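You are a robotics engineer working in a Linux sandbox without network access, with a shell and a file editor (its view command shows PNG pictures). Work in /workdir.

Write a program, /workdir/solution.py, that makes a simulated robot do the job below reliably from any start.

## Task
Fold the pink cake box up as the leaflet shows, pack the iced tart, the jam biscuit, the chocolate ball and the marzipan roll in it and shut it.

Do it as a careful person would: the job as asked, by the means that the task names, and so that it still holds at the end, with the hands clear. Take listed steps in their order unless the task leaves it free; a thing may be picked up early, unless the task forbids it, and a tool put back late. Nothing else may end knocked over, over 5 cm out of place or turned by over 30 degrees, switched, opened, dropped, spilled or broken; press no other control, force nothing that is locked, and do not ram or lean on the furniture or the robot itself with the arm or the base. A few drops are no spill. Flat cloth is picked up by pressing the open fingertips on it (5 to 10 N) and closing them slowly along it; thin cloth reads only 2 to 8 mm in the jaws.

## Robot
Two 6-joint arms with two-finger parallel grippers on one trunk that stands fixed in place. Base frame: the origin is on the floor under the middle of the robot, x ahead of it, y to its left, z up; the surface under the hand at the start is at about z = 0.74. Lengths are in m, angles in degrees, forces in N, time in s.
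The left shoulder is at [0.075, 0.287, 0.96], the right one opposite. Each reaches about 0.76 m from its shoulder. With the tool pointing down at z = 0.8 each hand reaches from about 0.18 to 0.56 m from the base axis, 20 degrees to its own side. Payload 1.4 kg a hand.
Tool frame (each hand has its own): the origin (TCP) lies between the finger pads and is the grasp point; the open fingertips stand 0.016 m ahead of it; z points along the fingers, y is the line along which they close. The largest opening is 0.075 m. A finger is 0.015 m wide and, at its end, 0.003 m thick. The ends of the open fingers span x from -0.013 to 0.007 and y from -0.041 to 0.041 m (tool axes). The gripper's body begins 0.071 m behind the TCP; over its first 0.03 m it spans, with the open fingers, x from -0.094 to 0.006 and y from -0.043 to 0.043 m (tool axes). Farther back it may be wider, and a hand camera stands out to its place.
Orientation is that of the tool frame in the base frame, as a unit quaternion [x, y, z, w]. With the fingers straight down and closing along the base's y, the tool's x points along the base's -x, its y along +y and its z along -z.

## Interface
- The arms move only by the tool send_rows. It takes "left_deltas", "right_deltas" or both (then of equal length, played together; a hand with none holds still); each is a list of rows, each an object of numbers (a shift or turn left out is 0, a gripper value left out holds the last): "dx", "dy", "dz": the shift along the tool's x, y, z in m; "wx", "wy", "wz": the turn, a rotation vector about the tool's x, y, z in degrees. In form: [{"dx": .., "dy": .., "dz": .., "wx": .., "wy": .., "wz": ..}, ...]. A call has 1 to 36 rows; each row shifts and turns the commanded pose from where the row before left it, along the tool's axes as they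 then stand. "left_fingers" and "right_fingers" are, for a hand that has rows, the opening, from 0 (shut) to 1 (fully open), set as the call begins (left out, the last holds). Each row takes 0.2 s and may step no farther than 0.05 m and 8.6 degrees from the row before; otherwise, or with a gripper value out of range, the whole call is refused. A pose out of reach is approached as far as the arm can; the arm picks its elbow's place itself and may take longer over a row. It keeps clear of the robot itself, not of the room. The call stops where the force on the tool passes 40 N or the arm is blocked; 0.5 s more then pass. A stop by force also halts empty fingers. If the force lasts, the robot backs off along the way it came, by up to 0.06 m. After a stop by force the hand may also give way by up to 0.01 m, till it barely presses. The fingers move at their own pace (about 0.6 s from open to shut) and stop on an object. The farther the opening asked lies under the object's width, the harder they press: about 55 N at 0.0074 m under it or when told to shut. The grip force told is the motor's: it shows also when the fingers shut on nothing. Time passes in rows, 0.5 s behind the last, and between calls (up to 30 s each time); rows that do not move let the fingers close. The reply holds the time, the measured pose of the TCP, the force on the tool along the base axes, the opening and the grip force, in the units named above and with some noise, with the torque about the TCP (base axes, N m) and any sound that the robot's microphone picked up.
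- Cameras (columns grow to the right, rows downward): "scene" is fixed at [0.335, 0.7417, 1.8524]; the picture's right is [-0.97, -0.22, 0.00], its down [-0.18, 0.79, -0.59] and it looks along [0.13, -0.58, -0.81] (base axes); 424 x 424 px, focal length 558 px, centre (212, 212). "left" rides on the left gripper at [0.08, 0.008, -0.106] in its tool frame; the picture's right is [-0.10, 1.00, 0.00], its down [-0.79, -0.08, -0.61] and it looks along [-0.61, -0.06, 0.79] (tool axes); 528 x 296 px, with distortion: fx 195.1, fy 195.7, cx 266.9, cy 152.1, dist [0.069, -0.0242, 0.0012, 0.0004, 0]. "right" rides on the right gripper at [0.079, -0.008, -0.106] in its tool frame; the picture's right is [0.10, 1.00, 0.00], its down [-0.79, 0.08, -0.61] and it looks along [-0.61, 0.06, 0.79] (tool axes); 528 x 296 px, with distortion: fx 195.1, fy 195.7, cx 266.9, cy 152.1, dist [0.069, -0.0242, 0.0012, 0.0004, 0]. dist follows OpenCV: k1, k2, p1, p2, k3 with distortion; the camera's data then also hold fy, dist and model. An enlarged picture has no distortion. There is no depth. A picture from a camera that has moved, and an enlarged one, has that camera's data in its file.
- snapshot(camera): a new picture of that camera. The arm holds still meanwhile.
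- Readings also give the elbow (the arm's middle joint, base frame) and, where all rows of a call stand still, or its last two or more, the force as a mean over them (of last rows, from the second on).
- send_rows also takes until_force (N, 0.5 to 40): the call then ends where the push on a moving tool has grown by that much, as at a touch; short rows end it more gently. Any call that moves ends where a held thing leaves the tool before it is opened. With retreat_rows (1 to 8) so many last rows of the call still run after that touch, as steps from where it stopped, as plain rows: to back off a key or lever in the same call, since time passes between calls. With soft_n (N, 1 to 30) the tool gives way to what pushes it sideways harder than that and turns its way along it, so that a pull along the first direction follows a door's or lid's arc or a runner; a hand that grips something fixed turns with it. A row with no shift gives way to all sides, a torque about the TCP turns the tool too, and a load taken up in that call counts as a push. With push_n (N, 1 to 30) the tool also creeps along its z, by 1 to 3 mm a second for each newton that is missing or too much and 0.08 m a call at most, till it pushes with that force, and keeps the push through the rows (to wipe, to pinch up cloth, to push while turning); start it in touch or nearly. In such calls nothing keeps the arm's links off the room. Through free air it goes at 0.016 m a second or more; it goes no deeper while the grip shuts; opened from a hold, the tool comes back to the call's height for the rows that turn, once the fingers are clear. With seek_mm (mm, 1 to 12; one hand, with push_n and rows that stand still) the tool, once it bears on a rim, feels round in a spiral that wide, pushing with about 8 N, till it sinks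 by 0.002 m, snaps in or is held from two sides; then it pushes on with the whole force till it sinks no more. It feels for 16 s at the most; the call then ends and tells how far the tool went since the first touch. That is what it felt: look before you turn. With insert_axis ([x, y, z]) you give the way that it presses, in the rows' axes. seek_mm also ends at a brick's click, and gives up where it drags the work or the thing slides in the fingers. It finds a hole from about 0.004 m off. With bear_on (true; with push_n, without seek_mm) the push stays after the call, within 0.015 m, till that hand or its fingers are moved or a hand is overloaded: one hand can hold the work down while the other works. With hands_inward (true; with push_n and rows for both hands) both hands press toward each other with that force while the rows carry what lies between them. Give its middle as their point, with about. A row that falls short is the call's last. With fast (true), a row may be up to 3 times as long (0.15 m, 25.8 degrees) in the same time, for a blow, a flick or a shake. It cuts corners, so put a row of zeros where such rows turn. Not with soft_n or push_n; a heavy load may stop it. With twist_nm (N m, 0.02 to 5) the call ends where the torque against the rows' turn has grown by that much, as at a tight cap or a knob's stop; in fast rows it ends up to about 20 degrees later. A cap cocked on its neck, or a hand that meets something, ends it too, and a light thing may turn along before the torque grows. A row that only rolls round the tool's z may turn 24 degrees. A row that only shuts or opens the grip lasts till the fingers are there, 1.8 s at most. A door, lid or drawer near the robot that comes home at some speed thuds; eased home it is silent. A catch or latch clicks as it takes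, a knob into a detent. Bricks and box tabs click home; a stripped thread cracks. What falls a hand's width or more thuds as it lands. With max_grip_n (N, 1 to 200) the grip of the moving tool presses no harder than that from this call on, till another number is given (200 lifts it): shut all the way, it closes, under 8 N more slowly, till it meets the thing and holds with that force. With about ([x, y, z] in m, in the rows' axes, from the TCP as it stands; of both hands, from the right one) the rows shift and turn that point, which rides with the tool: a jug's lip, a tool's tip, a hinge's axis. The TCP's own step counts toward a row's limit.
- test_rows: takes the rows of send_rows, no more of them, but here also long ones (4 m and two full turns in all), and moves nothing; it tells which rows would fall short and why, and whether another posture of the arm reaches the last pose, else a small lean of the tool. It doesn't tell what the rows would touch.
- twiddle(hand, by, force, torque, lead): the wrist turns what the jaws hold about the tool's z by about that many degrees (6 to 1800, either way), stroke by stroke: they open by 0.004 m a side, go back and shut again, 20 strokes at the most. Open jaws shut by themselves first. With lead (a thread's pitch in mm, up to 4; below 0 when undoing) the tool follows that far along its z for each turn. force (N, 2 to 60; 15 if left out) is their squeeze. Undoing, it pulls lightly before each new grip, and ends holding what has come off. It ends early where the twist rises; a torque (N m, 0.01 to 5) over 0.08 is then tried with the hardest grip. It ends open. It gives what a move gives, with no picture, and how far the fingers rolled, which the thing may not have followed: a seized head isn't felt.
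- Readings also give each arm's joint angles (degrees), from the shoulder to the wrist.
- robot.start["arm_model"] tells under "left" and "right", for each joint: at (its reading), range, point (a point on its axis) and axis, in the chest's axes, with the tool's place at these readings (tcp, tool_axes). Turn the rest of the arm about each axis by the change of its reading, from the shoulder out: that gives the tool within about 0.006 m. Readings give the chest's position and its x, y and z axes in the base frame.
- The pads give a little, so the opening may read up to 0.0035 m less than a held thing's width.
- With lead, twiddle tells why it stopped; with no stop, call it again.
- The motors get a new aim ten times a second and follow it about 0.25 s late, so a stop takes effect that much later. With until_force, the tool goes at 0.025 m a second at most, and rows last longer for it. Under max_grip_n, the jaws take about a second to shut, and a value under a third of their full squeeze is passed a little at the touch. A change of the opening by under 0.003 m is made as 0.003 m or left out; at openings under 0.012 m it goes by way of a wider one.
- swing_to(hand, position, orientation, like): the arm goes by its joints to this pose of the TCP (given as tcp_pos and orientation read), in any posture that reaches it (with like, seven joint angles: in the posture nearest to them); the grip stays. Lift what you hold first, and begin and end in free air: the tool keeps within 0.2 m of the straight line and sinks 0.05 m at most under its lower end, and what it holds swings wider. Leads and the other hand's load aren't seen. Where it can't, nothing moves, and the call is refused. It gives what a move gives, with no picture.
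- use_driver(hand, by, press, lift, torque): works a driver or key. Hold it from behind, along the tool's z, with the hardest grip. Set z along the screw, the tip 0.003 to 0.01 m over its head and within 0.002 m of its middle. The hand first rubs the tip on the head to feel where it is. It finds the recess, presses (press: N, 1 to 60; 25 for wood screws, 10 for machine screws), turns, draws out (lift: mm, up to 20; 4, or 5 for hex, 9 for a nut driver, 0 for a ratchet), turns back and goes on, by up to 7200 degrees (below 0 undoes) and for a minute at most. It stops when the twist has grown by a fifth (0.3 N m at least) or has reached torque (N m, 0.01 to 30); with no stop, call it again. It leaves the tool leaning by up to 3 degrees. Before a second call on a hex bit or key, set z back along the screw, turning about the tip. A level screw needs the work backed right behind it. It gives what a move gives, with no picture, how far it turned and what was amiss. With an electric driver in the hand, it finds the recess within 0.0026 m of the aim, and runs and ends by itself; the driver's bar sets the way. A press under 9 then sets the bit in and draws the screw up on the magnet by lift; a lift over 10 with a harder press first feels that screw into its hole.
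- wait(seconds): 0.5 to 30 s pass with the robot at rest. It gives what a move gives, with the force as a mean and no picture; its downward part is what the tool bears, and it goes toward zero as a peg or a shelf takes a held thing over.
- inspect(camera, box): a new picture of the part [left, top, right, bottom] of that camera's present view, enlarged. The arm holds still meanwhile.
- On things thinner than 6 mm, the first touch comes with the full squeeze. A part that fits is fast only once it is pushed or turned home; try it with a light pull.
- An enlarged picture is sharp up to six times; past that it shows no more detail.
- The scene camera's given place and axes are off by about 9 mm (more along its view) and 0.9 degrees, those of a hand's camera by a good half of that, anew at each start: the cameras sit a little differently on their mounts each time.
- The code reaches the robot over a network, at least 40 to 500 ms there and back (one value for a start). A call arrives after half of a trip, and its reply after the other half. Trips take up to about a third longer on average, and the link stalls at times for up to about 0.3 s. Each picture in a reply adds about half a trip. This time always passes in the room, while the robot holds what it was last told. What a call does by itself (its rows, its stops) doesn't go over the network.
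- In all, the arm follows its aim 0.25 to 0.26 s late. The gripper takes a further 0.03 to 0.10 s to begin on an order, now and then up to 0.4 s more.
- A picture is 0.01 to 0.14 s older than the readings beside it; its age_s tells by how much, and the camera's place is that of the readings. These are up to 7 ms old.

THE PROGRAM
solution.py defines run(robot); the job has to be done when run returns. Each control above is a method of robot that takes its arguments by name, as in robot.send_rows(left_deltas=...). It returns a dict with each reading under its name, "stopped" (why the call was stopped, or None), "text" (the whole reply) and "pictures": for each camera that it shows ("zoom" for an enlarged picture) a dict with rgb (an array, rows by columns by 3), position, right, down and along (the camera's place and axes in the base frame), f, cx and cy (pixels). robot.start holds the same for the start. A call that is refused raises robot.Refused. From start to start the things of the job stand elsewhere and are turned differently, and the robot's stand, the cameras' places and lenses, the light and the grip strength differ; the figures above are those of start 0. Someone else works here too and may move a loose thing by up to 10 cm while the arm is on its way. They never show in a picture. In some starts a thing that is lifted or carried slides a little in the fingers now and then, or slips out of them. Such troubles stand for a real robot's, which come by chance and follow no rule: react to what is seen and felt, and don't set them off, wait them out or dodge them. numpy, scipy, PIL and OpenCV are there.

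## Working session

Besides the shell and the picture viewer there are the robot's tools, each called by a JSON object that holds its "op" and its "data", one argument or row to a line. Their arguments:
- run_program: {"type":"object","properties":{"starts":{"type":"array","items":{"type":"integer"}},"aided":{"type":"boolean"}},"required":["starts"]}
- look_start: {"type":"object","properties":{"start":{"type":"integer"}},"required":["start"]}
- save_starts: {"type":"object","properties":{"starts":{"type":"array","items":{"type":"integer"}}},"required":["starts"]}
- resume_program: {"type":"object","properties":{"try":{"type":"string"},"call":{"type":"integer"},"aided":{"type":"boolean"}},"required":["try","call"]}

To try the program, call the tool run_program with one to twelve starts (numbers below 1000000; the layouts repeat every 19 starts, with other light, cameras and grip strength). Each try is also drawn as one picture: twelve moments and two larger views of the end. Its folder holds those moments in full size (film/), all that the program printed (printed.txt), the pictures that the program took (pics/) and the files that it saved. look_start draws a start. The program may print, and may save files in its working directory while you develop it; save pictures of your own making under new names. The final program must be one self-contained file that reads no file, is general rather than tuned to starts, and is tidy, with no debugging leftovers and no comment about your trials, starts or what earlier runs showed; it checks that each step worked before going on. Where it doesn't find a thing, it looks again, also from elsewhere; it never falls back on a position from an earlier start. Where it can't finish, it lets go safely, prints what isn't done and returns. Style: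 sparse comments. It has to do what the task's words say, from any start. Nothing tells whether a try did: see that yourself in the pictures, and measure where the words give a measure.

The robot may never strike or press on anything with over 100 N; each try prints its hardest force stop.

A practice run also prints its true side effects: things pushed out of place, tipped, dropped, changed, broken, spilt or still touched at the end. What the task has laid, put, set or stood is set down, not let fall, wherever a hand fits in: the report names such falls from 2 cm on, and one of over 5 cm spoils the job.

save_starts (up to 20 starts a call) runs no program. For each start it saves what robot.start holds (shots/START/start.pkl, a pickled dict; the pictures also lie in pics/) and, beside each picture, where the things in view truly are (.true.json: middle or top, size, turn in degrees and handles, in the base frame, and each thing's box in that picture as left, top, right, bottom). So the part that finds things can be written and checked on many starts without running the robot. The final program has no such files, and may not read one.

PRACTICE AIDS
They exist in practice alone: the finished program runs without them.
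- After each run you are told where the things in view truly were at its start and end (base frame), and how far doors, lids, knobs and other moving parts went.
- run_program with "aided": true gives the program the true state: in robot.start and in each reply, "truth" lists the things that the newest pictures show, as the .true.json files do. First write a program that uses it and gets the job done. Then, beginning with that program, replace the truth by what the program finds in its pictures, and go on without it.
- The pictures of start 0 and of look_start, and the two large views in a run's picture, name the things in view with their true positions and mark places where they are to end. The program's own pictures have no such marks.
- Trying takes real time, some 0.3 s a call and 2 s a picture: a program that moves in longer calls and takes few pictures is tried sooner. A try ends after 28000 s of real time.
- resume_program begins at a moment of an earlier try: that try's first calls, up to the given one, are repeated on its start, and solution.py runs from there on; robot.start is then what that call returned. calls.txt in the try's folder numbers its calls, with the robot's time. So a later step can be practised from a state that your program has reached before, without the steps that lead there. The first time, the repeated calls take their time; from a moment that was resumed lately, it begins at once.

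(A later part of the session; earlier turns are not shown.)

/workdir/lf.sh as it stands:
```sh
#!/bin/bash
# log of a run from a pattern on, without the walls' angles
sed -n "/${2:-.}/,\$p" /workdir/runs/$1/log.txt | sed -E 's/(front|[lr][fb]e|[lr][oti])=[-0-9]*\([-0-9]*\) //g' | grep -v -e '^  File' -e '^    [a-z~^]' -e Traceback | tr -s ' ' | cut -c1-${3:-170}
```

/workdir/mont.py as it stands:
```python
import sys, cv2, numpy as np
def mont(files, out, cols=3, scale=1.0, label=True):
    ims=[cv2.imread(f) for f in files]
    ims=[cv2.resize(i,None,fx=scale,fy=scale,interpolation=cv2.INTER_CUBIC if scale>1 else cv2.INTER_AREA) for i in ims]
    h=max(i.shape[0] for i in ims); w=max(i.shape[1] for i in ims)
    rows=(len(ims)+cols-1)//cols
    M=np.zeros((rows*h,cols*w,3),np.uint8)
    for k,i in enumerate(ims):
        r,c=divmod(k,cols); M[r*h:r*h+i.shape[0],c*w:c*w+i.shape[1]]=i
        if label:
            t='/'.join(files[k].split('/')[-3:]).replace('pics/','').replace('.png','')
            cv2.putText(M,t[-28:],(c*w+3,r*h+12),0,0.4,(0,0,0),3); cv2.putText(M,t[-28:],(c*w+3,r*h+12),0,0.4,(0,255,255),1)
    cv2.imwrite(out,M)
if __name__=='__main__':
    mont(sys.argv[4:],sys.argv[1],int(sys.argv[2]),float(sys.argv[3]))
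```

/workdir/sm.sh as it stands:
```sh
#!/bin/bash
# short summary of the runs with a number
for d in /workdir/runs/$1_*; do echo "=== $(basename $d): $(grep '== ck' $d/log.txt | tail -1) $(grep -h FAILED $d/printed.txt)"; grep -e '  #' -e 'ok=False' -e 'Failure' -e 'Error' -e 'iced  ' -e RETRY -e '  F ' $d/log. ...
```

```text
truly, at the start (base frame, m): pink cake box middle [0.306, 0.146, 0.741], turned -55.0 degrees; iced tart middle [0.321, -0.196, 0.756], turned -14.0 degrees; pink cake box inside top [0.309, 0.148, 0.742], turned -55.0 degrees; jam biscuit middle [0.414, -0.219, 0.756], turned -14.0 degrees; chocolate ball middle [0.292, -0.313, 0.759], turned -14.0 degrees; marzipan roll middle [0.386, -0.336, 0.756], turned -8.0 degrees; pink cake box front wall middle [0.237, 0.098, 0.741], turned to 0.0 degrees (shut 90.0, open 0.0); pink cake box right front ear middle [0.302, 0.005, 0.741], turned to -0.0 degrees (shut 90.0, open 0.0); pink cake box right outer wall middle [0.372, 0.049, 0.741], turned to -0.0 degrees (shut 90.0, open 0.0); pink cake box right wall top middle [0.388, 0.026, 0.741], turned to 0.0 degrees (shut 90.0, open 0.0); pink cake box right inner wall middle [0.404, 0.003, 0.741], turned to 0.0 degrees (shut 90.0, open 0.0); cake sheet middle [0.353, -0.266, 0.744], turned -14.0 degrees; pink cake box left front ear middle [0.173, 0.192, 0.741], turned to -0.0 degrees (shut 90.0, open 0.0); pink cake box back wall middle [0.376, 0.194, 0.741], turned to -0.0 degrees (shut 90.0, open 0.0); pink cake box right back ear middle [0.439, 0.099, 0.741], turned to 0.0 degrees (shut 90.0, open 0.0); pink cake box left outer wall middle [0.239, 0.242, 0.741], turned to -0.0 degrees (shut 90.0, open 0.0)
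truly, at the end (base frame, m): cake sheet middle [0.353, -0.266, 0.744], turned -14.0 degrees; pink cake box left wall top middle [0.399, 0.211, 0.793], turned to 90.2 degrees (shut 90.0, open 0.0); pink cake box left outer wall middle [0.398, 0.213, 0.767], turned to 89.5 degrees (shut 90.0, open 0.0); pink cake box left inner wall middle [0.4, 0.208, 0.767], turned to 89.0 degrees (shut 90.0, open 0.0); pink cake box left lid wing middle [0.4, 0.205, 0.771], turned to 88.8 degrees (shut 90.0, open 0.0); pink cake box lid middle [0.435, 0.13, 0.791], turned to 90.7 degrees (shut 90.0, open 0.0); pink cake box tuck flap middle [0.385, 0.108, 0.766], turned to 93.9 degrees (shut 90.0, open 0.0); pink cake box front wall middle [0.381, 0.106, 0.767], turned to 89.1 degrees (shut 90.0, open 0.0); pink cake box right wall top middle [0.471, 0.048, 0.793], turned to 90.7 degrees (shut 90.0, open 0.0); pink cake box right outer wall middle [0.472, 0.046, 0.767], turned to 89.5 degrees (shut 90.0, open 0.0); pink cake box right lid wing middle [0.467, 0.053, 0.771], turned to 88.8 degrees (shut 90.0, open 0.0); pink cake box right inner wall middle [0.469, 0.051, 0.767], turned to 88.5 degrees (shut 90.0, open 0.0)
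truly, parts that move: pink cake box front wall turns from 90 (shut) to 0 (open) degrees: 0 at the start, 0 to 144.4 on the way, 89.1 at the end; pink cake box right front ear turns from 90 (shut) to 0 (open) degrees: -0 at the start, -7.7 to 143.9 on the way, 89.5 at the end; pink cake box right outer wall turns from 90 (shut) to 0 (open) degrees: -0 at the start, -0 to 90.5 on the way, 89.5 at the end; pink cake box right wall top turns from 90 (shut) to 0 (open) degrees: 0 at the start, -0.4 to 100.9 on the way, 90.7 at the end; pink cake box right inner wall turns from 90 (shut) to 0 (open) degrees: 0 at the start, -0.3 to 108.8 on the way, 88.5 at the end; pink cake box left front ear turns from 90 (shut) to 0 (open) degrees: -0 at the start, -7.7 to 147.7 on the way, 89.5 at the end; pink cake box back wall turns from 90 (shut) to 0 (open) degrees: -0 at the start, -0.3 to 139.6 on the way, 91.5 at the end; pink cake box right back ear turns from 90 (shut) to 0 (open) degrees: 0 at the start, -4.3 to 150.1 on the way, 89.5 at the end

start 5: the program ran to its end; ended at 1296 s after 647 calls; force stops 1, the hardest at 40 N; side effects: none; picture: runs/085_start5/film.png
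truly, at the start (base frame, m): pink cake box middle [0.488, 0.182, 0.741], turned -62.0 degrees; iced tart middle [0.53, -0.366, 0.756], turned 103.0 degrees; pink cake box inside top [0.492, 0.184, 0.742], turned -62.0 degrees; jam biscuit middle [0.509, -0.273, 0.756], turned 103.0 degrees; chocolate ball middle [0.647, -0.34, 0.759], turned 103.0 degrees; marzipan roll middle [0.626, -0.246, 0.756], turned 109.0 degrees; pink cake box front wall middle [0.414, 0.142, 0.741], turned to 0.0 degrees (shut 90.0, open 0.0); pink cake box right front ear middle [0.47, 0.042, 0.741], turned to -0.0 degrees (shut 90.0, open 0.0); pink cake box left front ear middle [0.361, 0.243, 0.741], turned to -0.0 degrees (shut 90.0, open 0.0); pink cake box right outer wall middle [0.544, 0.079, 0.741], turned to -0.0 degrees (shut 90.0, open 0.0); cake sheet middle [0.578, -0.306, 0.744], turned 103.0 degrees; pink cake box right wall top middle [0.557, 0.054, 0.741], turned to 0.0 degrees (shut 90.0, open 0.0); pink cake box left outer wall middle [0.433, 0.285, 0.741], turned to -0.0 degrees (shut 90.0, open 0.0); pink cake box right inner wall middle [0.571, 0.029, 0.741], turned to 0.0 degrees (shut 90.0, open 0.0); pink cake box left wall top middle [0.419, 0.31, 0.741], turned to 0.0 degrees (shut 90.0, open 0.0); pink cake box left inner wall middle [0.406, 0.334, 0.741], turned to 0.0 degrees (shut 90.0, open 0.0)
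truly, at the end (base frame, m): pink cake box middle [0.405, 0.149, 0.741], turned -61.0 degrees; pink cake box left wall top middle [0.362, 0.226, 0.793], turned to 88.8 degrees (shut 90.0, open 0.0); pink cake box left outer wall middle [0.361, 0.228, 0.767], turned to 89.5 degrees (shut 90.0, open 0.0); pink cake box left inner wall middle [0.363, 0.224, 0.768], turned to 90.4 degrees (shut 90.0, open 0.0); pink cake box left lid wing middle [0.363, 0.22, 0.771], turned to 88.8 degrees (shut 90.0, open 0.0); cake sheet middle [0.579, -0.306, 0.744], turned 103.0 degrees; pink cake box lid middle [0.405, 0.148, 0.791], turned to 90.7 degrees (shut 90.0, open 0.0); pink cake box back wall middle [0.456, 0.176, 0.767], turned to 91.4 degrees (shut 90.0, open 0.0); pink cake box tuck flap middle [0.357, 0.122, 0.766], turned to 93.6 degrees (shut 90.0, open 0.0); pink cake box front wall middle [0.353, 0.12, 0.767], turned to 89.1 degrees (shut 90.0, open 0.0); pink cake box right front ear middle [0.418, 0.055, 0.766], turned to 89.5 degrees (shut 90.0, open 0.0); pink cake box right wall top middle [0.448, 0.071, 0.793], turned to 87.8 degrees (shut 90.0, open 0.0); pink cake box right outer wall middle [0.449, 0.069, 0.767], turned to 89.5 degrees (shut 90.0, open 0.0); pink cake box right lid wing middle [0.443, 0.076, 0.772], turned to 92.2 degrees (shut 90.0, open 0.0); pink cake box right inner wall middle [0.446, 0.073, 0.768], turned to 91.4 degrees (shut 90.0, open 0.0)
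truly, parts that move: pink cake box front wall turns from 90 (shut) to 0 (open) degrees: 0 at the start, 0 to 145.6 on the way, 89.1 at the end; pink cake box right front ear turns from 90 (shut) to 0 (open) degrees: -0 at the start, -10.1 to 142.6 on the way, 89.5 at the end; pink cake box left front ear turns from 90 (shut) to 0 (open) degrees: -0 at the start, -10.1 to 148.9 on the way, 89.5 at the end; pink cake box right outer wall turns from 90 (shut) to 0 (open) degrees: -0 at the start, -0.1 to 90.5 on the way, 89.5 at the end; pink cake box right wall top turns from 90 (shut) to 0 (open) degrees: 0 at the start, -0.4 to 100.9 on the way, 87.8 at the end; pink cake box left outer wall turns from 90 (shut) to 0 (open) degrees: -0 at the start, -0.1 to 90.5 on the way, 89.5 at the end; pink cake box right inner wall turns from 90 (shut) to 0 (open) degrees: 0 at the start, -0.3 to 106.9 on the way, 91.4 at the end; pink cake box left wall top turns from 90 (shut) to 0 (open) degrees: 0 at the start, -0.1 to 103.6 on the way, 88.8 at the end
Once more, as the blank does not slide into place.
Once more, as the box does not look as it should.

start 6: the program ran to its end; ended at 909 s after 568 calls; force stops 0; side effects: none; picture: runs/085_start6/film.png
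truly, at the start (base frame, m): pink cake box middle [0.306, 0.212, 0.741], turned -71.0 degrees; iced tart middle [0.419, -0.12, 0.756], turned -98.0 degrees; pink cake box inside top [0.309, 0.214, 0.742], turned -71.0 degrees; jam biscuit middle [0.405, -0.215, 0.756], turned -98.0 degrees; chocolate ball middle [0.3, -0.103, 0.759], turned -98.0 degrees; marzipan roll middle [0.286, -0.198, 0.756], turned -92.0 degrees; cake sheet middle [0.352, -0.159, 0.744], turned -98.0 degrees; pink cake box right outer wall middle [0.344, 0.102, 0.741], turned to -0.0 degrees (shut 90.0, open 0.0); pink cake box right wall top middle [0.353, 0.075, 0.741], turned to 0.0 degrees (shut 90.0, open 0.0); pink cake box right front ear middle [0.265, 0.077, 0.741], turned to -0.0 degrees (shut 90.0, open 0.0); pink cake box right inner wall middle [0.362, 0.049, 0.741], turned to 0.0 degrees (shut 90.0, open 0.0); pink cake box front wall middle [0.226, 0.185, 0.741], turned to 0.0 degrees (shut 90.0, open 0.0); pink cake box right back ear middle [0.421, 0.132, 0.741], turned to 0.0 degrees (shut 90.0, open 0.0); pink cake box back wall middle [0.386, 0.24, 0.741], turned to -0.0 degrees (shut 90.0, open 0.0); pink cake box right lid wing middle [0.5, 0.172, 0.741], turned to 0.0 degrees (shut 90.0, open 0.0); pink cake box left outer wall middle [0.267, 0.323, 0.741], turned to -0.0 degrees (shut 90.0, open 0.0)
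truly, at the end (base frame, m): cake sheet middle [0.353, -0.159, 0.744], turned -98.0 degrees; pink cake box left wall top middle [0.387, 0.209, 0.793], turned to 89.0 degrees (shut 90.0, open 0.0); pink cake box left outer wall middle [0.386, 0.211, 0.767], turned to 89.5 degrees (shut 90.0, open 0.0); pink cake box left inner wall middle [0.388, 0.206, 0.768], turned to 90.2 degrees (shut 90.0, open 0.0); pink cake box lid middle [0.423, 0.128, 0.791], turned to 90.6 degrees (shut 90.0, open 0.0); pink cake box tuck flap middle [0.372, 0.105, 0.766], turned to 90.0 degrees (shut 90.0, open 0.0); pink cake box front wall middle [0.369, 0.104, 0.767], turned to 89.0 degrees (shut 90.0, open 0.0); pink cake box right wall top middle [0.459, 0.047, 0.793], turned to 88.3 degrees (shut 90.0, open 0.0); pink cake box right outer wall middle [0.46, 0.045, 0.767], turned to 89.5 degrees (shut 90.0, open 0.0); pink cake box right lid wing middle [0.455, 0.052, 0.772], turned to 89.7 degrees (shut 90.0, open 0.0); pink cake box right inner wall middle [0.458, 0.05, 0.768], turned to 90.9 degrees (shut 90.0, open 0.0)
truly, parts that move: pink cake box right outer wall turns from 90 (shut) to 0 (open) degrees: -0 at the start, -0 to 90.5 on the way, 89.5 at the end; pink cake box right wall top turns from 90 (shut) to 0 (open) degrees: 0 at the start, -0.1 to 100.5 on the way, 88.3 at the end; pink cake box right front ear turns from 90 (shut) to 0 (open) degrees: -0 at the start, -7.8 to 148.3 on the way, 89.5 at the end; pink cake box right inner wall turns from 90 (shut) to 0 (open) degrees: 0 at the start, 0 to 106.3 on the way, 90.9 at the end; pink cake box front wall turns from 90 (shut) to 0 (open) degrees: 0 at the start, 0 to 144.5 on the way, 89 at the end; pink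 cake box right back ear turns from 90 (shut) to 0 (open) degrees: 0 at the start, -1.8 to 149.6 on the way, 89.5 at the end; pink cake box back wall turns from 90 (shut) to 0 (open) degrees: -0 at the start, -0.2 to 138.1 on the way, 91.5 at the end; pink cake box right lid wing turns from 90 (shut) to 0 (open) degrees: 0 at the start, 0 to 152.4 on the way, 89.7 at the end

start 7: the program ran to its end; ended at 939 s after 597 calls; force stops 1, the hardest at 40 N; side effects: none; picture: runs/085_start7/film.png
truly, at the start (base frame, m): pink cake box middle [0.316, 0.155, 0.741], turned -111.0 degrees; iced tart middle [0.373, -0.206, 0.756], turned -88.0 degrees; pink cake box inside top [0.32, 0.153, 0.742], turned -111.0 degrees; jam biscuit middle [0.376, -0.302, 0.756], turned -88.0 degrees; chocolate ball middle [0.253, -0.209, 0.759], turned -88.0 degrees; marzipan roll middle [0.256, -0.305, 0.756], turned -82.0 degrees; cake sheet middle [0.314, -0.255, 0.744], turned -88.0 degrees; pink cake box right outer wall middle [0.273, 0.046, 0.741], turned to -0.0 degrees (shut 90.0, open 0.0); pink cake box right wall top middle [0.263, 0.019, 0.741], turned to 0.0 degrees (shut 90.0, open 0.0); pink cake box right inner wall middle [0.253, -0.007, 0.741], turned to 0.0 degrees (shut 90.0, open 0.0); pink cake box right front ear middle [0.197, 0.079, 0.741], turned to -0.0 degrees (shut 90.0, open 0.0); pink cake box right back ear middle [0.351, 0.018, 0.741], turned to 0.0 degrees (shut 90.0, open 0.0); pink cake box front wall middle [0.238, 0.185, 0.741], turned to 0.0 degrees (shut 90.0, open 0.0); pink cake box back wall middle [0.395, 0.124, 0.741], turned to -0.0 degrees (shut 90.0, open 0.0); pink cake box right lid wing middle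 [0.437, -0.003, 0.741], turned to 0.0 degrees (shut 90.0, open 0.0); pink cake box lid middle [0.472, 0.093, 0.741], turned to -0.0 degrees (shut 90.0, open 0.0)
truly, at the end (base frame, m): cake sheet middle [0.314, -0.255, 0.744], turned -88.0 degrees; pink cake box left wall top middle [0.389, 0.213, 0.793], turned to 90.8 degrees (shut 90.0, open 0.0); pink cake box left outer wall middle [0.388, 0.215, 0.767], turned to 89.5 degrees (shut 90.0, open 0.0); pink cake box lid middle [0.428, 0.133, 0.791], turned to 90.6 degrees (shut 90.0, open 0.0); pink cake box tuck flap middle [0.378, 0.109, 0.766], turned to 91.1 degrees (shut 90.0, open 0.0); pink cake box front wall middle [0.375, 0.107, 0.767], turned to 89.0 degrees (shut 90.0, open 0.0); pink cake box right wall top middle [0.468, 0.054, 0.793], turned to 91.9 degrees (shut 90.0, open 0.0); pink cake box right outer wall middle [0.469, 0.052, 0.767], turned to 89.5 degrees (shut 90.0, open 0.0); pink cake box right lid wing middle [0.463, 0.058, 0.772], turned to 88.8 degrees (shut 90.0, open 0.0); pink cake box right inner wall middle [0.466, 0.056, 0.767], turned to 87.3 degrees (shut 90.0, open 0.0)
truly, parts that move: pink cake box right outer wall turns from 90 (shut) to 0 (open) degrees: -0 at the start, -0 to 90.5 on the way, 89.5 at the end; pink cake box right wall top turns from 90 (shut) to 0 (open) degrees: 0 at the start, -0.5 to 103.5 on the way, 91.9 at the end; pink cake box right inner wall turns from 90 (shut) to 0 (open) degrees: 0 at the start, -0.4 to 106.9 on the way, 87.3 at the end; pink cake box right front ear turns from 90 (shut) to 0 (open) degrees: -0 at the start, -9.7 to 152 on the way, 89.5 at the end; pink cake box right back ear turns from 90 (shut) to 0 (open) degrees: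 0 at the start, -0.3 to 148.1 on the way, 89.5 at the end; pink cake box front wall turns from 90 (shut) to 0 (open) degrees: 0 at the start, 0 to 145.4 on the way, 89 at the end; pink cake box back wall turns from 90 (shut) to 0 (open) degrees: -0 at the start, -0.2 to 137.1 on the way, 91.5 at the end; pink cake box right lid wing turns from 90 (shut) to 0 (open) degrees: 0 at the start, 0 to 145.7 on the way, 88.8 at the end

start 12: the program ran to its end; ended at 1097 s after 606 calls; force stops 1, the hardest at 40 N; side effects: none; picture: runs/085_start12/film.png
truly, at the start (base frame, m): pink cake box middle [0.324, 0.172, 0.741], turned -120.0 degrees; iced tart middle [0.492, -0.21, 0.757], turned 155.0 degrees; pink cake box inside top [0.328, 0.17, 0.742], turned -120.0 degrees; jam biscuit middle [0.405, -0.17, 0.757], turned 155.0 degrees; chocolate ball middle [0.542, -0.101, 0.76], turned 155.0 degrees; marzipan roll middle [0.455, -0.061, 0.758], turned 161.0 degrees; pink cake box right outer wall middle [0.266, 0.07, 0.741], turned to 0.0 degrees (shut 90.0, open 0.0); pink cake box front wall middle [0.251, 0.214, 0.741], turned to 0.0 degrees (shut 90.0, open 0.0); pink cake box back wall middle [0.398, 0.129, 0.741], turned to 0.0 degrees (shut 90.0, open 0.0); pink cake box right wall top middle [0.252, 0.046, 0.741], turned to 0.0 degrees (shut 90.0, open 0.0); pink cake box right front ear middle [0.196, 0.114, 0.741], turned to 0.0 degrees (shut 90.0, open 0.0); pink cake box right back ear middle [0.339, 0.031, 0.741], turned to 0.0 degrees (shut 90.0, open 0.0); pink cake box right inner wall middle [0.238, 0.022, 0.741], turned to 0.0 degrees (shut 90.0, open 0.0); pink cake box left outer wall middle [0.383, 0.273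, 0.741], turned to -0.0 degrees (shut 90.0, open 0.0); pink cake box left front ear middle [0.309, 0.312, 0.741], turned to -0.0 degrees (shut 90.0, open 0.0); pink cake box left back ear middle [0.453, 0.229, 0.741], turned to -0.0 degrees (shut 90.0, open 0.0)
truly, at the end (base frame, m): pink cake box left wall top middle [0.39, 0.209, 0.793], turned to 88.7 degrees (shut 90.0, open 0.0); cake sheet middle [0.473, -0.135, 0.744], turned 156.0 degrees; pink cake box left outer wall middle [0.389, 0.211, 0.767], turned to 89.5 degrees (shut 90.0, open 0.0); pink cake box left inner wall middle [0.391, 0.207, 0.768], turned to 90.5 degrees (shut 90.0, open 0.0); pink cake box lid middle [0.428, 0.129, 0.791], turned to 90.6 degrees (shut 90.0, open 0.0); pink cake box tuck flap middle [0.378, 0.105, 0.766], turned to 91.6 degrees (shut 90.0, open 0.0); pink cake box front wall middle [0.375, 0.104, 0.767], turned to 89.1 degrees (shut 90.0, open 0.0); pink cake box right wall top middle [0.467, 0.049, 0.793], turned to 88.0 degrees (shut 90.0, open 0.0); pink cake box right outer wall middle [0.468, 0.047, 0.767], turned to 89.5 degrees (shut 90.0, open 0.0); pink cake box right lid wing middle [0.463, 0.054, 0.772], turned to 88.8 degrees (shut 90.0, open 0.0); pink cake box right inner wall middle [0.466, 0.052, 0.768], turned to 91.2 degrees (shut 90.0, open 0.0)
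truly, parts that move: pink cake box right outer wall turns from 90 (shut) to 0 (open) degrees: 0 at the start, 0 to 90.5 on the way, 89.5 at the end; pink cake box front wall turns from 90 (shut) to 0 (open) degrees: 0 at the start, 0 to 145 on the way, 89.1 at the end; pink cake box back wall turns from 90 (shut) to 0 (open) degrees: 0 at the start, -0.2 to 139.1 on the way, 91.5 at the end; pink cake box right wall top turns from 90 (shut) to 0 (open) degrees: 0 at the start, -0.4 to 100.5 on the way, 88 at the end; pink cake box right front ear turns from 90 (shut) to 0 (open) degrees: 0 at the start, -8.8 to 144.5 on the way, 89.5 at the end; pink cake box right back ear turns from 90 (shut) to 0 (open) degrees: 0 at the start, -3.5 to 144.8 on the way, 89.5 at the end; pink cake box right inner wall turns from 90 (shut) to 0 (open) degrees: 0 at the start, -0.3 to 108.7 on the way, 91.2 at the end; pink cake box left outer wall turns from 90 (shut) to 0 (open) degrees: -0 at the start, -0 to 90.5 on the way, 89.5 at the end

start 13: the program ran to its end; ended at 1077 s after 605 calls; force stops 0; side effects: none; picture: runs/085_start13/film.png
truly, at the start (base frame, m): pink cake box middle [0.364, 0.221, 0.741], turned -141.0 degrees; iced tart middle [0.468, -0.179, 0.756], turned -45.0 degrees; pink cake box inside top [0.366, 0.217, 0.742], turned -141.0 degrees; jam biscuit middle [0.536, -0.247, 0.756], turned -45.0 degrees; chocolate ball middle [0.384, -0.265, 0.759], turned -45.0 degrees; marzipan roll middle [0.452, -0.332, 0.756], turned -39.0 degrees; pink cake box right back ear middle [0.328, 0.084, 0.741], turned to 0.0 degrees (shut 90.0, open 0.0); pink cake box right outer wall middle [0.273, 0.146, 0.741], turned to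 -0.0 degrees (shut 90.0, open 0.0); pink cake box right wall top middle [0.251, 0.128, 0.741], turned to 0.0 degrees (shut 90.0, open 0.0); pink cake box right inner wall middle [0.23, 0.111, 0.741], turned to 0.0 degrees (shut 90.0, open 0.0); pink cake box back wall middle [0.417, 0.155, 0.741], turned to -0.0 degrees (shut 90.0, open 0.0); pink cake box right lid wing middle [0.393, 0.024, 0.741], turned to 0.0 degrees (shut 90.0, open 0.0); pink cake box right front ear middle [0.223, 0.212, 0.741], turned to -0.0 degrees (shut 90.0, open 0.0); pink cake box lid middle [0.47, 0.091, 0.741], turned to 0.0 degrees (shut 90.0, open 0.0); pink cake box front wall middle [0.31, 0.286, 0.741], turned to 0.0 degrees (shut 90.0, open 0.0); pink cake box left back ear middle [0.505, 0.229, 0.741], turned to 0.0 degrees (shut 90.0, open 0.0)
truly, at the end (base frame, m): cake sheet middle [0.46, -0.256, 0.744], turned -45.0 degrees; pink cake box left wall top middle [0.375, 0.202, 0.793], turned to 88.3 degrees (shut 90.0, open 0.0); pink cake box left outer wall middle [0.374, 0.204, 0.767], turned to 89.5 degrees (shut 90.0, open 0.0); pink cake box lid middle [0.412, 0.121, 0.791], turned to 90.6 degrees (shut 90.0, open 0.0); pink cake box right wall top middle [0.45, 0.041, 0.793], turned to 89.3 degrees (shut 90.0, open 0.0); pink cake box tuck flap middle [0.362, 0.098, 0.766], turned to 93.2 degrees (shut 90.0, open 0.0); pink cake box front wall middle [0.359, 0.097, 0.767], turned to 89.1 degrees (shut 90.0, open 0.0); pink cake box right outer wall middle [0.451, 0.039, 0.767], turned to 89.5 degrees (shut 90.0, open 0.0); pink cake box right lid wing middle [0.445, 0.046, 0.772], turned to 89.1 degrees (shut 90.0, open 0.0); pink cake box right inner wall middle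 [0.448, 0.044, 0.768], turned to 89.9 degrees (shut 90.0, open 0.0)
truly, parts that move: pink cake box right back ear turns from 90 (shut) to 0 (open) degrees: 0 at the start, -2 to 147.4 on the way, 89.5 at the end; pink cake box right outer wall turns from 90 (shut) to 0 (open) degrees: -0 at the start, -0 to 90.4 on the way, 89.5 at the end; pink cake box right wall top turns from 90 (shut) to 0 (open) degrees: 0 at the start, -0.3 to 101.2 on the way, 89.3 at the end; pink cake box right inner wall turns from 90 (shut) to 0 (open) degrees: 0 at the start, -0.4 to 103.6 on the way, 89.9 at the end; pink cake box back wall turns from 90 (shut) to 0 (open) degrees: -0 at the start, -0.1 to 138.2 on the way, 91.4 at the end; pink cake box right lid wing turns from 90 (shut) to 0 (open) degrees: 0 at the start, 0 to 151.1 on the way, 89.1 at the end; pink cake box right front ear turns from 90 (shut) to 0 (open) degrees: -0 at the start, -9.1 to 149.4 on the way, 89.5 at the end; pink cake box lid turns from 90 (shut) to 0 (open) degrees: 0 at the start, -71.1 to 90.7 on the way, 90.6 at the end

start 15: the program ran to its end; ended at 1127 s after 589 calls; force stops 0; side effects: none; picture: runs/085_start15/film.png
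truly, at the start (base frame, m): pink cake box middle [0.35, 0.167, 0.741], turned -110.0 degrees; iced tart middle [0.341, -0.169, 0.756], turned -36.0 degrees; pink cake box inside top [0.354, 0.166, 0.742], turned -110.0 degrees; jam biscuit middle [0.419, -0.226, 0.756], turned -36.0 degrees; chocolate ball middle [0.271, -0.266, 0.759], turned -36.0 degrees; marzipan roll middle [0.348, -0.323, 0.756], turned -30.0 degrees; pink cake box right wall top middle [0.302, 0.03, 0.741], turned to 0.0 degrees (shut 90.0, open 0.0); pink cake box right outer wall middle [0.311, 0.057, 0.741], turned to -0.0 degrees (shut 90.0, open 0.0); pink cake box right front ear middle [0.234, 0.087, 0.741], turned to -0.0 degrees (shut 90.0, open 0.0); pink cake box right inner wall middle [0.292, 0.004, 0.741], turned to 0.0 degrees (shut 90.0, open 0.0); pink cake box right back ear middle [0.39, 0.032, 0.741], turned to 0.0 degrees (shut 90.0, open 0.0); pink cake box front wall middle [0.271, 0.195, 0.741], turned to 0.0 degrees (shut 90.0, open 0.0); pink cake box back wall middle [0.43, 0.139, 0.741], turned to -0.0 degrees (shut 90.0, open 0.0); cake sheet middle [0.345, -0.246, 0.744], turned -36.0 degrees; pink cake box right lid wing middle [0.477, 0.014, 0.741], turned to 0.0 degrees (shut 90.0, open 0.0); pink cake box lid middle [0.509, 0.111, 0.741], turned to -0.0 degrees (shut 90.0, open 0.0)
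truly, at the end (base frame, m): cake sheet middle [0.345, -0.246, 0.744], turned -36.0 degrees; pink cake box left wall top middle [0.372, 0.214, 0.793], turned to 89.5 degrees (shut 90.0, open 0.0); pink cake box left outer wall middle [0.371, 0.216, 0.767], turned to 89.5 degrees (shut 90.0, open 0.0); pink cake box lid middle [0.408, 0.133, 0.791], turned to 90.8 degrees (shut 90.0, open 0.0); pink cake box back wall middle [0.461, 0.156, 0.767], turned to 91.5 degrees (shut 90.0, open 0.0); pink cake box tuck flap middle [0.359, 0.112, 0.766], turned to 97.2 degrees (shut 90.0, open 0.0); pink cake box front wall middle [0.354, 0.109, 0.767], turned to 89.2 degrees (shut 90.0, open 0.0); pink cake box right wall top middle [0.443, 0.052, 0.793], turned to 90.3 degrees (shut 90.0, open 0.0); pink cake box right outer wall middle [0.444, 0.049, 0.767], turned to 89.5 degrees (shut 90.0, open 0.0); pink cake box right lid wing middle [0.439, 0.057, 0.771], turned to 91.0 degrees (shut 90.0, open 0.0); pink cake box right inner wall middle [0.442, 0.054, 0.767], turned to 88.9 degrees (shut 90.0, open 0.0)
truly, parts that move: pink cake box right wall top turns from 90 (shut) to 0 (open) degrees: 0 at the start, 0 to 101.2 on the way, 90.3 at the end; pink cake box right outer wall turns from 90 (shut) to 0 (open) degrees: -0 at the start, -0.1 to 90.6 on the way, 89.5 at the end; pink cake box right front ear turns from 90 (shut) to 0 (open) degrees: -0 at the start, -7.3 to 140.2 on the way, 89.5 at the end; pink cake box right inner wall turns from 90 (shut) to 0 (open) degrees: 0 at the start, 0 to 108.5 on the way, 88.9 at the end; pink cake box right back ear turns from 90 (shut) to 0 (open) degrees: 0 at the start, -0.3 to 150.4 on the way, 89.5 at the end;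 pink cake box front wall turns from 90 (shut) to 0 (open) degrees: 0 at the start, 0 to 144.3 on the way, 89.2 at the end; pink cake box back wall turns from 90 (shut) to 0 (open) degrees: -0 at the start, -0.2 to 136.8 on the way, 91.5 at the end; pink cake box right lid wing turns from 90 (shut) to 0 (open) degrees: 0 at the start, 0 to 153.7 on the way, 91 at the end

start 16: the program ran to its end; ended at 1033 s after 558 calls; force stops 0; side effects: none; picture: runs/085_start16/film.png
truly, at the start (base frame, m): pink cake box middle [0.458, 0.169, 0.741], turned -88.0 degrees; iced tart middle [0.51, -0.22, 0.756], turned 95.0 degrees; pink cake box inside top [0.462, 0.169, 0.742], turned -88.0 degrees; jam biscuit middle [0.501, -0.125, 0.756], turned 95.0 degrees; chocolate ball middle [0.629, -0.209, 0.759], turned 95.0 degrees; marzipan roll middle [0.62, -0.114, 0.756], turned 101.0 degrees; pink cake box right front ear middle [0.378, 0.053, 0.741], turned to -0.0 degrees (shut 90.0, open 0.0); pink cake box front wall middle [0.374, 0.167, 0.741], turned to 0.0 degrees (shut 90.0, open 0.0); pink cake box right outer wall middle [0.461, 0.052, 0.741], turned to -0.0 degrees (shut 90.0, open 0.0); pink cake box right wall top middle [0.462, 0.024, 0.741], turned to 0.0 degrees (shut 90.0, open 0.0); pink cake box right inner wall middle [0.463, -0.004, 0.741], turned to 0.0 degrees (shut 90.0, open 0.0); pink cake box left front ear middle [0.372, 0.281, 0.741], turned to -0.0 degrees (shut 90.0, open 0.0); pink cake box right back ear middle [0.544, 0.057, 0.741], turned to 0.0 degrees (shut 90.0, open 0.0); cake sheet middle [0.565, -0.167, 0.744], turned 95.0 degrees; pink cake box back wall middle [0.543, 0.172, 0.741], turned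 to -0.0 degrees (shut 90.0, open 0.0); pink cake box left outer wall middle [0.455, 0.286, 0.741], turned to -0.0 degrees (shut 90.0, open 0.0)
truly, at the end (base frame, m): pink cake box left wall top middle [0.384, 0.198, 0.793], turned to 90.9 degrees (shut 90.0, open 0.0); pink cake box left outer wall middle [0.384, 0.2, 0.767], turned to 89.5 degrees (shut 90.0, open 0.0); pink cake box left lid wing middle [0.385, 0.192, 0.771], turned to 88.8 degrees (shut 90.0, open 0.0); cake sheet middle [0.565, -0.167, 0.744], turned 95.0 degrees; pink cake box lid middle [0.419, 0.116, 0.791], turned to 90.7 degrees (shut 90.0, open 0.0); pink cake box right wall top middle [0.453, 0.034, 0.793], turned to 90.9 degrees (shut 90.0, open 0.0); pink cake box right outer wall middle [0.454, 0.032, 0.767], turned to 89.5 degrees (shut 90.0, open 0.0); pink cake box tuck flap middle [0.368, 0.095, 0.766], turned to 94.2 degrees (shut 90.0, open 0.0); pink cake box front wall middle [0.365, 0.093, 0.767], turned to 89.1 degrees (shut 90.0, open 0.0); pink cake box right lid wing middle [0.449, 0.039, 0.771], turned to 90.7 degrees (shut 90.0, open 0.0); pink cake box right inner wall middle [0.452, 0.037, 0.767], turned to 88.3 degrees (shut 90.0, open 0.0)
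truly, parts that move: pink cake box right front ear turns from 90 (shut) to 0 (open) degrees: -0 at the start, -8.4 to 144.8 on the way, 89.5 at the end; pink cake box front wall turns from 90 (shut) to 0 (open) degrees: 0 at the start, 0 to 144.8 on the way, 89.1 at the end; pink cake box right outer wall turns from 90 (shut) to 0 (open) degrees: -0 at the start, -0.2 to 90.4 on the way, 89.5 at the end; pink cake box right wall top turns from 90 (shut) to 0 (open) degrees: 0 at the start, -0.1 to 102.5 on the way, 90.9 at the end; pink cake box right inner wall turns from 90 (shut) to 0 (open) degrees: 0 at the start, -0.1 to 107.6 on the way, 88.3 at the end; pink cake box left front ear turns from 90 (shut) to 0 (open) degrees: -0 at the start, -8.4 to 150 on the way, 89.5 at the end; pink cake box right back ear turns from 90 (shut) to 0 (open) degrees: 0 at the start, -0.8 to 147.8 on the way, 89.5 at the end; pink cake box back wall turns from 90 (shut) to 0 (open) degrees: -0 at the start, -0.2 to 137.4 on the way, 91.4 at the end

start 18: the program ran to its end; ended at 540 s after 339 calls; force stops 9, the hardest at 48 N; side effects: none; picture: runs/085_start18/film.png
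truly, at the start (base frame, m): pink cake box middle [0.466, 0.186, 0.741], turned -95.0 degrees; iced tart middle [0.513, -0.247, 0.756], turned 120.0 degrees; pink cake box inside top [0.47, 0.185, 0.742], turned -95.0 degrees; jam biscuit middle [0.465, -0.163, 0.756], turned 120.0 degrees; chocolate ball middle [0.617, -0.187, 0.759], turned 120.0 degrees; marzipan roll middle [0.569, -0.104, 0.756], turned 126.0 degrees; pink cake box right front ear middle [0.373, 0.079, 0.741], turned to -0.0 degrees (shut 90.0, open 0.0); pink cake box front wall middle [0.382, 0.193, 0.741], turned to 0.0 degrees (shut 90.0, open 0.0); pink cake box right outer wall middle [0.456, 0.069, 0.741], turned to -0.0 degrees (shut 90.0, open 0.0); pink cake box right wall top middle [0.453, 0.041, 0.741], turned to 0.0 degrees (shut 90.0, open 0.0); pink cake box right inner wall middle [0.451, 0.013, 0.741], turned to 0.0 degrees (shut 90.0, open 0.0); pink cake box right back ear middle [0.538, 0.064, 0.741], turned to 0.0 degrees (shut 90.0, open 0.0); pink cake box left front ear middle [0.394, 0.307, 0.741], turned to -0.0 degrees (shut 90.0, open 0.0); pink cake box back wall middle [0.55, 0.178, 0.741], turned to -0.0 degrees (shut 90.0, open 0.0); pink cake box left outer wall middle [0.477, 0.302, 0.741], turned to -0.0 degrees (shut 90.0, open 0.0); pink cake box left wall top middle [0.479, 0.33, 0.741], turned to 0.0 degrees (shut 90.0, open 0.0)
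truly, at the end (base frame, m): pink cake box middle [0.356, 0.18, 0.741], turned -69.0 degrees; iced tart middle [0.513, -0.247, 0.756], turned 120.0 degrees; pink cake box inside top [0.36, 0.182, 0.742], turned -69.0 degrees; jam biscuit middle [0.465, -0.163, 0.756], turned 120.0 degrees; chocolate ball middle [0.617, -0.187, 0.759], turned 120.0 degrees; marzipan roll middle [0.569, -0.104, 0.756], turned 126.0 degrees; pink cake box left lid wing middle [0.44, 0.318, 0.824], turned to 34.9 degrees (shut 90.0, open 0.0); pink cake box left inner wall middle [0.294, 0.342, 0.742], turned to 0.1 degrees (shut 90.0, open 0.0); pink cake box left back ear middle [0.379, 0.311, 0.763], turned to -1.0 degrees (shut 90.0, open 0.0); pink cake box left wall top middle [0.304, 0.316, 0.741], turned to 1.0 degrees (shut 90.0, open 0.0); pink cake box left front ear middle [0.26, 0.265, 0.766], turned to 9.7 degrees (shut 90.0, open 0.0); pink cake box left outer wall middle [0.314, 0.29, 0.741], turned to 0.1 degrees (shut 90.0, open 0.0); pink cake box lid middle [0.478, 0.227, 0.813], turned to -42.1 degrees (shut 90.0, open 0.0); pink cake box tuck flap middle [0.546, 0.253, 0.847], turned to 0.4 degrees (shut 90.0, open 0.0); pink cake box back wall middle [0.42, 0.205, 0.765], turned to 67.2 degrees (shut 90.0, open 0.0); pink cake box front wall middle [0.297, 0.158, 0.766], turned to 79.5 degrees (shut 90.0, open 0.0)
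truly, parts that move: pink cake box right front ear turns from 90 (shut) to 0 (open) degrees: -0 at the start, -7.2 to -0 on the way, -0.9 at the end; pink cake box front wall turns from 90 (shut) to 0 (open) degrees: 0 at the start, 0 to 144.2 on the way, 79.5 at the end; pink cake box right outer wall turns from 90 (shut) to 0 (open) degrees: -0 at the start, -0.3 to 1.7 on the way, 0.5 at the end; pink cake box right wall top turns from 90 (shut) to 0 (open) degrees: 0 at the start, -0.1 to 0.4 on the way, 0.4 at the end; pink cake box right inner wall turns from 90 (shut) to 0 (open) degrees: 0 at the start, 0 to 0.1 on the way, 0.1 at the end; pink cake box right back ear turns from 90 (shut) to 0 (open) degrees: 0 at the start, -8.1 to 0.3 on the way, -1 at the end; pink cake box left front ear turns from 90 (shut) to 0 (open) degrees: -0 at the start, -7.5 to 24.2 on the way, 9.7 at the end; pink cake box back wall turns from 90 (shut) to 0 (open) degrees: -0 at the start, -0.2 to 141.6 on the way, 67.2 at the end
Once more, as the blank does not slide into place.
Once more, as the left hand does not get to the box.
Once more, as the box does not look as it should.
FAILED in fold_left_ears
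```

```bash
cd /workdir; ./sm.sh 085 165 7 | tr -s ' '
```

```text
=== 085_start1: == ck shut call 549 t 841.9 
 # 266 ['stopped in row 4 (right hand): the held thing left the tool; the commanded pose is now the measured one'] 'stopped in row 4 (right hand): the held thing le
 iced [ 26.3 -34.5 13. ] t0 jam b [-17.9 24.2 13. ] t0 choco [28.4 29.8 16. ] t0 marzi [-25.4 -42.3 13. ] t0
 tuck=95(95) | [420 122 25] [415 128 25]
=== 085_start12: == ck shut call 600 t 1081.6 
 # 172 ['stopped in row 1 (right hand): the force on the tool passed its limit at 40 N (the readings are from after the stop); the commanded pose is now the measure
 # 361 ['stopped in row 3 (left hand): the held thing left the tool; the commanded pose is now the measured one'] 'stopped in row 3 (left hand): the held thing left
 iced [ 22.1 -35.5 13. ] t0 jam b [-23.3 23.9 13. ] t0 choco [33.1 43.9 16. ] t0 marzi [-23.1 -38.9 13. ] t0
 tuck=92(96) | [428 129 26] [422 141 28]
=== 085_start13: == ck shut call 599 t 1061.8 
 # 96 ['left hand out of reach, approached as far as the arm can: row 1 (row 1: joint 6 at its end (1 is at the shoulder); short by 0.0 m and 3.0 degrees)']
 # 304 ['stopped in row 3 (right hand): the held thing left the tool; the commanded pose is now the measured one'] 'stopped in row 3 (right hand): the held thing le
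 # 354 ['stopped in row 3 (left hand): the held thing left the tool; the commanded pose is now the measured one'] 'stopped in row 3 (left hand): the held thing left
 iced [ 27.9 -36.1 13. ] t0 jam b [-17.9 26. 13. ] t0 choco [33.3 42.5 16. ] t0 marzi [-25.3 -38.5 13. ] t0
 tuck=93(95) | [412 121 25] [411 132 27]
=== 085_start15: == ck shut call 583 t 1111.5 
 iced [ 24.2 -33.7 13. ] t0 jam b [-21.1 24.8 13. ] t0 choco [28.1 44.2 16. ] t0 marzi [-25.4 -42.5 13. ] t0
 tuck=97(95) | [408 133 24] [408 131 23]
=== 085_start16: == ck shut call 552 t 1018.1 
 # 264 ['stopped in row 4 (right hand): the held thing left the tool; the commanded pose is now the measured one'] 'stopped in row 4 (right hand): the held thing le
 iced [ 22.4 -41.3 13. ] t0 jam b [-19.7 22.4 13. ] t0 choco [27. 42.1 16. ] t0 marzi [-24.8 -42.4 13. ] t0
 lid=91(86) tuck=94(95) | [419 116 23] [413 134 25]
=== 085_start18: == ck fold_back call 228 t 336.6 FAILED in fold_left_ears
RETRY 77 Failure('the blank does not slide into place') ['fold_front', 'place_blank']
 # 103 ['stopped in row 1 (left hand): the force on the tool passed its limit at 40 N (the readings are from after the stop); the commanded pose is now the measured
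 # 142 ['stopped in row 1 (left hand): the force on the tool passed its limit at 40 N (the readings are from after the stop); the commanded pose is now the measured
RETRY 234 Failure('the left hand does not get to the box') ['fold_left_ears', 'shift_box', 'hover']
 # 263 ['stopped in row 5 (left hand): the force on the tool passed its limit at 46 N (the readings are from after the stop); the commanded pose is now the measured
 # 266 ['stopped in row 6 (left hand): the force on the tool passed its limit at 43 N (the readings are from after the stop); the commanded pose is now the measured
 # 271 ['stopped in row 7 (left hand): the force on the tool passed its limit at 43 N (the readings are from after the stop); the commanded pose is now the measured
=== 085_start2: == ck shut call 584 t 988.1 
 # 292 ['stopped in row 4 (right hand): the held thing left the tool; the commanded pose is now the measured one'] 'stopped in row 4 (right hand): the held thing le
 # 305 ['stopped in row 2 (right hand): the force on the tool passed its limit at 40 N (the readings are from after the stop); the commanded pose is now the measure
 # 345 ['stopped in row 3 (left hand): the held thing left the tool; the commanded pose is now the measured one'] 'stopped in row 3 (left hand): the held thing left
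 iced [ 26.5 -35.3 13. ] t0 jam b [-18.5 24.6 13. ] t0 choco [30.2 43.8 16. ] t0 marzi [-27.1 -38.6 14. ] t18
 tuck=89(95) rw=92(90) | [422 150 28] [421 142 26]
=== 085_start3: == ck shut call 553 t 892.9 
 iced [ 26.2 -32.8 13. ] t0 jam b [-21.7 24. 13. ] t0 choco [29.5 44.3 16. ] t0 marzi [-24.1 -40.9 13. ] t0
 tuck=95(95) | [421 139 26] [415 134 24]
=== 085_start4: == ck shut call 597 t 933.8 
 # 359 ['stopped in row 4 (left hand): the held thing left the tool; the commanded pose is now the measured one'] 'stopped in row 4 (left hand): the held thing left
 iced [ 29.5 -32.3 13. ] t0 jam b [-19.3 25.8 13. ] t0 choco [33.1 43.9 16. ] t0 marzi [-28.3 -37.5 14. ] t18
 tuck=94(95) | [435 130 24] [415 132 23]
=== 085_start5: == ck shut call 641 t 1278.6 
 # 72 ['stopped in row 8 (left hand): the force on the tool passed its limit at 40 N (the readings are from after the stop); the commanded pose is now the measured 
RETRY 77 Failure('the blank does not slide into place') ['fold_front', 'place_blank']
 iced [ 26.2 -34.6 13. ] t0 jam b [-19.8 24. 13. ] t0 choco [27.6 30.4 16. ] t0 marzi [-22.6 -35.4 13. ] t0
 look#509 r ok=False shift 0 n116 sp0.134 bare0.01 su43 0.9s lid=35(-5)
RETRY 509 Failure('the box does not look as it should') ['shut', 'crease_lid', 'crease_tuck', 'hover', 'peer', 'confirm']
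 tuck=94(95) | [405 149 29] [410 136 26]
=== 085_start6: == ck shut call 562 t 895.7 
 # 262 ['stopped in row 4 (right hand): the held thing left the tool; the commanded pose is now the measured one'] 'stopped in row 4 (right hand): the held thing le
 # 315 ['stopped in row 3 (left hand): the held thing left the tool; the commanded pose is now the measured one'] 'stopped in row 3 (left hand): the held thing left
 iced [ 25.7 -35.3 13. ] t0 jam b [-19.9 23.2 13. ] t0 choco [31.7 43.8 16. ] t0 marzi [-23.9 -37.1 13. ] t0
 tuck=90(95) | [423 128 24] [414 131 23]
=== 085_start7: == ck shut call 591 t 926.0 
 # 160 ['stopped in row 1 (right hand): the force on the tool passed its limit at 40 N (the readings are from after the stop); the commanded pose is now the measure
 # 301 ['stopped in row 4 (right hand): the held thing left the tool; the commanded pose is now the measured one'] 'stopped in row 4 (right hand): the held thing le
 iced [ 23.5 -34.9 13. ] t0 jam b [-22.3 25. 13. ] t0 choco [29.7 42.8 16. ] t0 marzi [-24.8 -41.5 13. ] t0
 tuck=91(95) | [428 133 26] [418 134 25]
```

```bash
cd /workdir && ./lf.sh 085_start18 . 150 | grep -v -e tilted -e touch | head -22;  ./lf.sh 085_start18 'ck fold_back' 170 | head -24
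```

```text
5 3s found l [-113.8 -6.6 210.3] f [0. 0. 0.] w75 | | [466 186 -5] [460 195 0]
== ck survey call 5 t 3.3
17 22s found l [-33.3 -25.5 209.7] f [-0. -0. -0.] w75 | | [385 209 -6] [377 217 -4]
29 39s found l [ 26.3 -45.9 211.7] f [0. 0. 0.] w75 | | [331 237 -7] [322 243 -5]
41 56s found l [-54.4 -33.8 208.8] f [ 0. -0. -0.] w75 | | [409 216 -6] [400 223 -5]
53 74s found l [ 42.2 -43.5 210.9] f [0. 0. 0.] w75 | | [313 238 -6] [304 242 -5]
65 92s found l [-41.8 -38.7 210.6] f [-0. -0. 0.] w74 | | [397 224 -6] [387 228 -5]
77 109s found l [ 40.7 -45.6 213.4] f [-0. -0. -0.] w75 | | [316 238 -6] [306 241 -6]
RETRY 77 Failure('the blank does not slide into place') ['fold_front', 'place_blank']
84 120s found l [ 39.2 -49. 205.3] f [-0. -0. 0.] w75 | | [316 238 -6] [307 243 -5]
 look#86 l ok=True shift 1 n179 sp0.000 bare0.01 su3 0.0s front=0(41)
96 136s found l [ -8.7 -43.1 209.2] f [-0. -0. 0.] w75 | | [364 229 -6] [353 233 -6]
 look#98 l ok=True shift 3 n107 sp0.000 bare0.01 su6 0.1s front=0(12)
 # 103 ['stopped in row 1 (left hand): the force on the tool passed its limit at 40 N (the readings are from after the stop); the commanded pose is no
109 154s rest l [-44.1 24.2 113.4] f [ 0. -0. 0.] w75 | | [364 230 -7] [355 236 -6]
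122 172s rest l [-43. 29.4 117.8] f [-0. 0. 0.] w75 | | [366 230 -7] [356 237 -6]
135 189s rest l [-48. 28.7 116. ] f [-0. 0. 0.] w75 | | [372 229 -7] [361 238 -6]
 # 142 ['stopped in row 1 (left hand): the force on the tool passed its limit at 40 N (the readings are from after the stop); the commanded pose is no
148 201s rest l [-37. 27.5 111.6] f [-0. 0. -0.] w75 | | [372 229 -7] [363 238 -6]
161 216s rest l [-51.2 29.5 118. ] f [-0. 0. 0.] w75 | | [375 228 -6] [366 237 -6]
166 221s under l [-90. 28.9 8.9] f [-0.8 -0.3 1.1] w44 | | [379 228 -7] [364 237 -6]
168 223s gripped 22 1.50 l [-56.5 28.2 35.3] f [ 0.1 -0. -3.2] w2 | | [389 227 -7] tilt2 [364 237 -6]
== ck fold_back call 228 t 336.6
 look#230 l ok=True shift 15 n181 sp0.000 bare0.00 su1 0.5s front=85(98)
 look#232 l ok=True shift 22 n179 sp0.000 bare0.00 su29 0.6s
 look#234 l ok=True shift 34 n145 sp0.000 bare0.00 su8 0.5s back=75(87) lid=-38(-50)
RETRY 234 Failure('the left hand does not get to the box') ['fold_left_ears', 'shift_box', 'hover']
243 356s found l [ 24.6 68.5 202.4] f [ 0. 0. -0.] w75 | back=75(57) lid=-38(-21) lw=36(35) | [413 164 76] [414 155 76]
 look#245 l ok=True shift 7 n188 sp0.000 bare0.00 su13 0.6s back=75(67)
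 look#252 l ok=True shift 9 n177 sp0.000 bare0.00 su12 0.0s lid=-39(-29)
 look#255 r ok=True shift 5 n139 sp0.011 bare0.08 su6 0.0s lid=-39(-31)
 look#261 l ok=True shift 7 n49 sp0.000 bare0.03 su9 0.0s lfe=-1(-13)
 # 263 ['stopped in row 5 (left hand): the force on the tool passed its limit at 46 N (the readings are from after the stop); the commanded pose is now the measured one']
265 401s behind l [-39.4 127.9 25.6] f [-0.5 0.7 1. ] w1 | back=69(67) | [387 214 -7] [364 240 1]
 # 266 ['stopped in row 6 (left hand): the force on the tool passed its limit at 43 N (the readings are from after the stop); the commanded pose is now the measured one']
268 406s swept l [-42.7 122.4 24.3] f [-0.7 0.9 0.8] w1 | back=69(67) | [382 207 -9] [364 240 1]
270 412s held l [-42.6 122.4 24.3] f [-0.7 0.9 0.8] w1 | back=69(67) | [382 207 -9] [364 240 1]
 # 271 ['stopped in row 7 (left hand): the force on the tool passed its limit at 43 N (the readings are from after the stop); the commanded pose is now the measured one']
 # 272 ['stopped in row 10 (right hand): the arm was blocked; the commanded pose is now the measured one'] 'stopped in row 10 (right hand): the arm was blocked; the co
 look#275 l ok=False shift 0 n132 sp0.091 bare0.03 su23 0.6s lid=-41(-32)
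RETRY 275 Failure('the box does not look as it should') ['fold_left_ears', 'fold_ear', '<genexpr>', 'sweep_ear', 'peer', 'confirm']
286 441s found l [ -3.1 -28.1 208.7] f [-0. 0. 0.] w75 | back=68(47) lid=-41(-17) lw=35(38) | [366 217 11] [341 221 11]
 look#288 l ok=True shift 7 n168 sp0.000 bare0.01 su13 0.0s back=68(47) lid=-41(-16) lbe=-1(-10)
 look#295 l ok=True shift 10 n191 sp0.000 bare0.00 su7 0.0s back=68(49) lid=-42(-17) lbe=-1(-10)
 look#298 r ok=True shift 6 n127 sp0.003 bare0.09 su15 0.0s back=68(50) lid=-42(-22)
 look#304 l ok=True shift 8 n68 sp0.000 bare0.04 su13 0.0s back=68(51)
```

```bash
cd /workdir && ls runs/085_start18/ov/ | grep -E '^(21|22|23)' | tr '\n' ' '; python3 mont.py m.png 2 0.9 $(ls runs/085_start18/ov/22?.jpg | tail -1) runs/085_start18/ov/23[024].jpg; grep -E '^(21|22)[0-9] ' runs/085_start18/log.txt | tr -s ' ' | cut -c1-190 | tail -4
```

```text
212.jpg 212.pkl 226.jpg 226.pkl 230.jpg 230.pkl 232.jpg 232.pkl 234.jpg 234.pkl 235z.jpg 217 304s gripped 19 1.00 l [155. 91.4 22.2] f [1.7 1.3 1.2] w1 | front=85(96) back=4(0) lid=-4(0) lw=64(65) | [416 166 74] [411 175 73]
219 311s over l [ 6.8 96.1 82.4] f [-0. -3.2 -8.4] w1 | front=85(96) back=141(0) lid=-78(0) lbe=-6(-0) lw=64(65) rbe=-6(-0) | [412 163 76] [411 175 73]
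221 324s held l [ 6.7 96. 82.2] f [-0. -3.2 -8.2] w1 | front=85(96) back=142(0) lid=-78(0) lbe=-8(-0) lw=64(65) rbe=-8(-0) | [413 163 76] [411 175 73]
226 330s back done l [ 69. 103.5 137.4] f [ 0. 0. -0.] w75 | front=85(96) back=76(75) lid=-38(-37) lw=36(37) | [413 164 76] [405 169 75]
```

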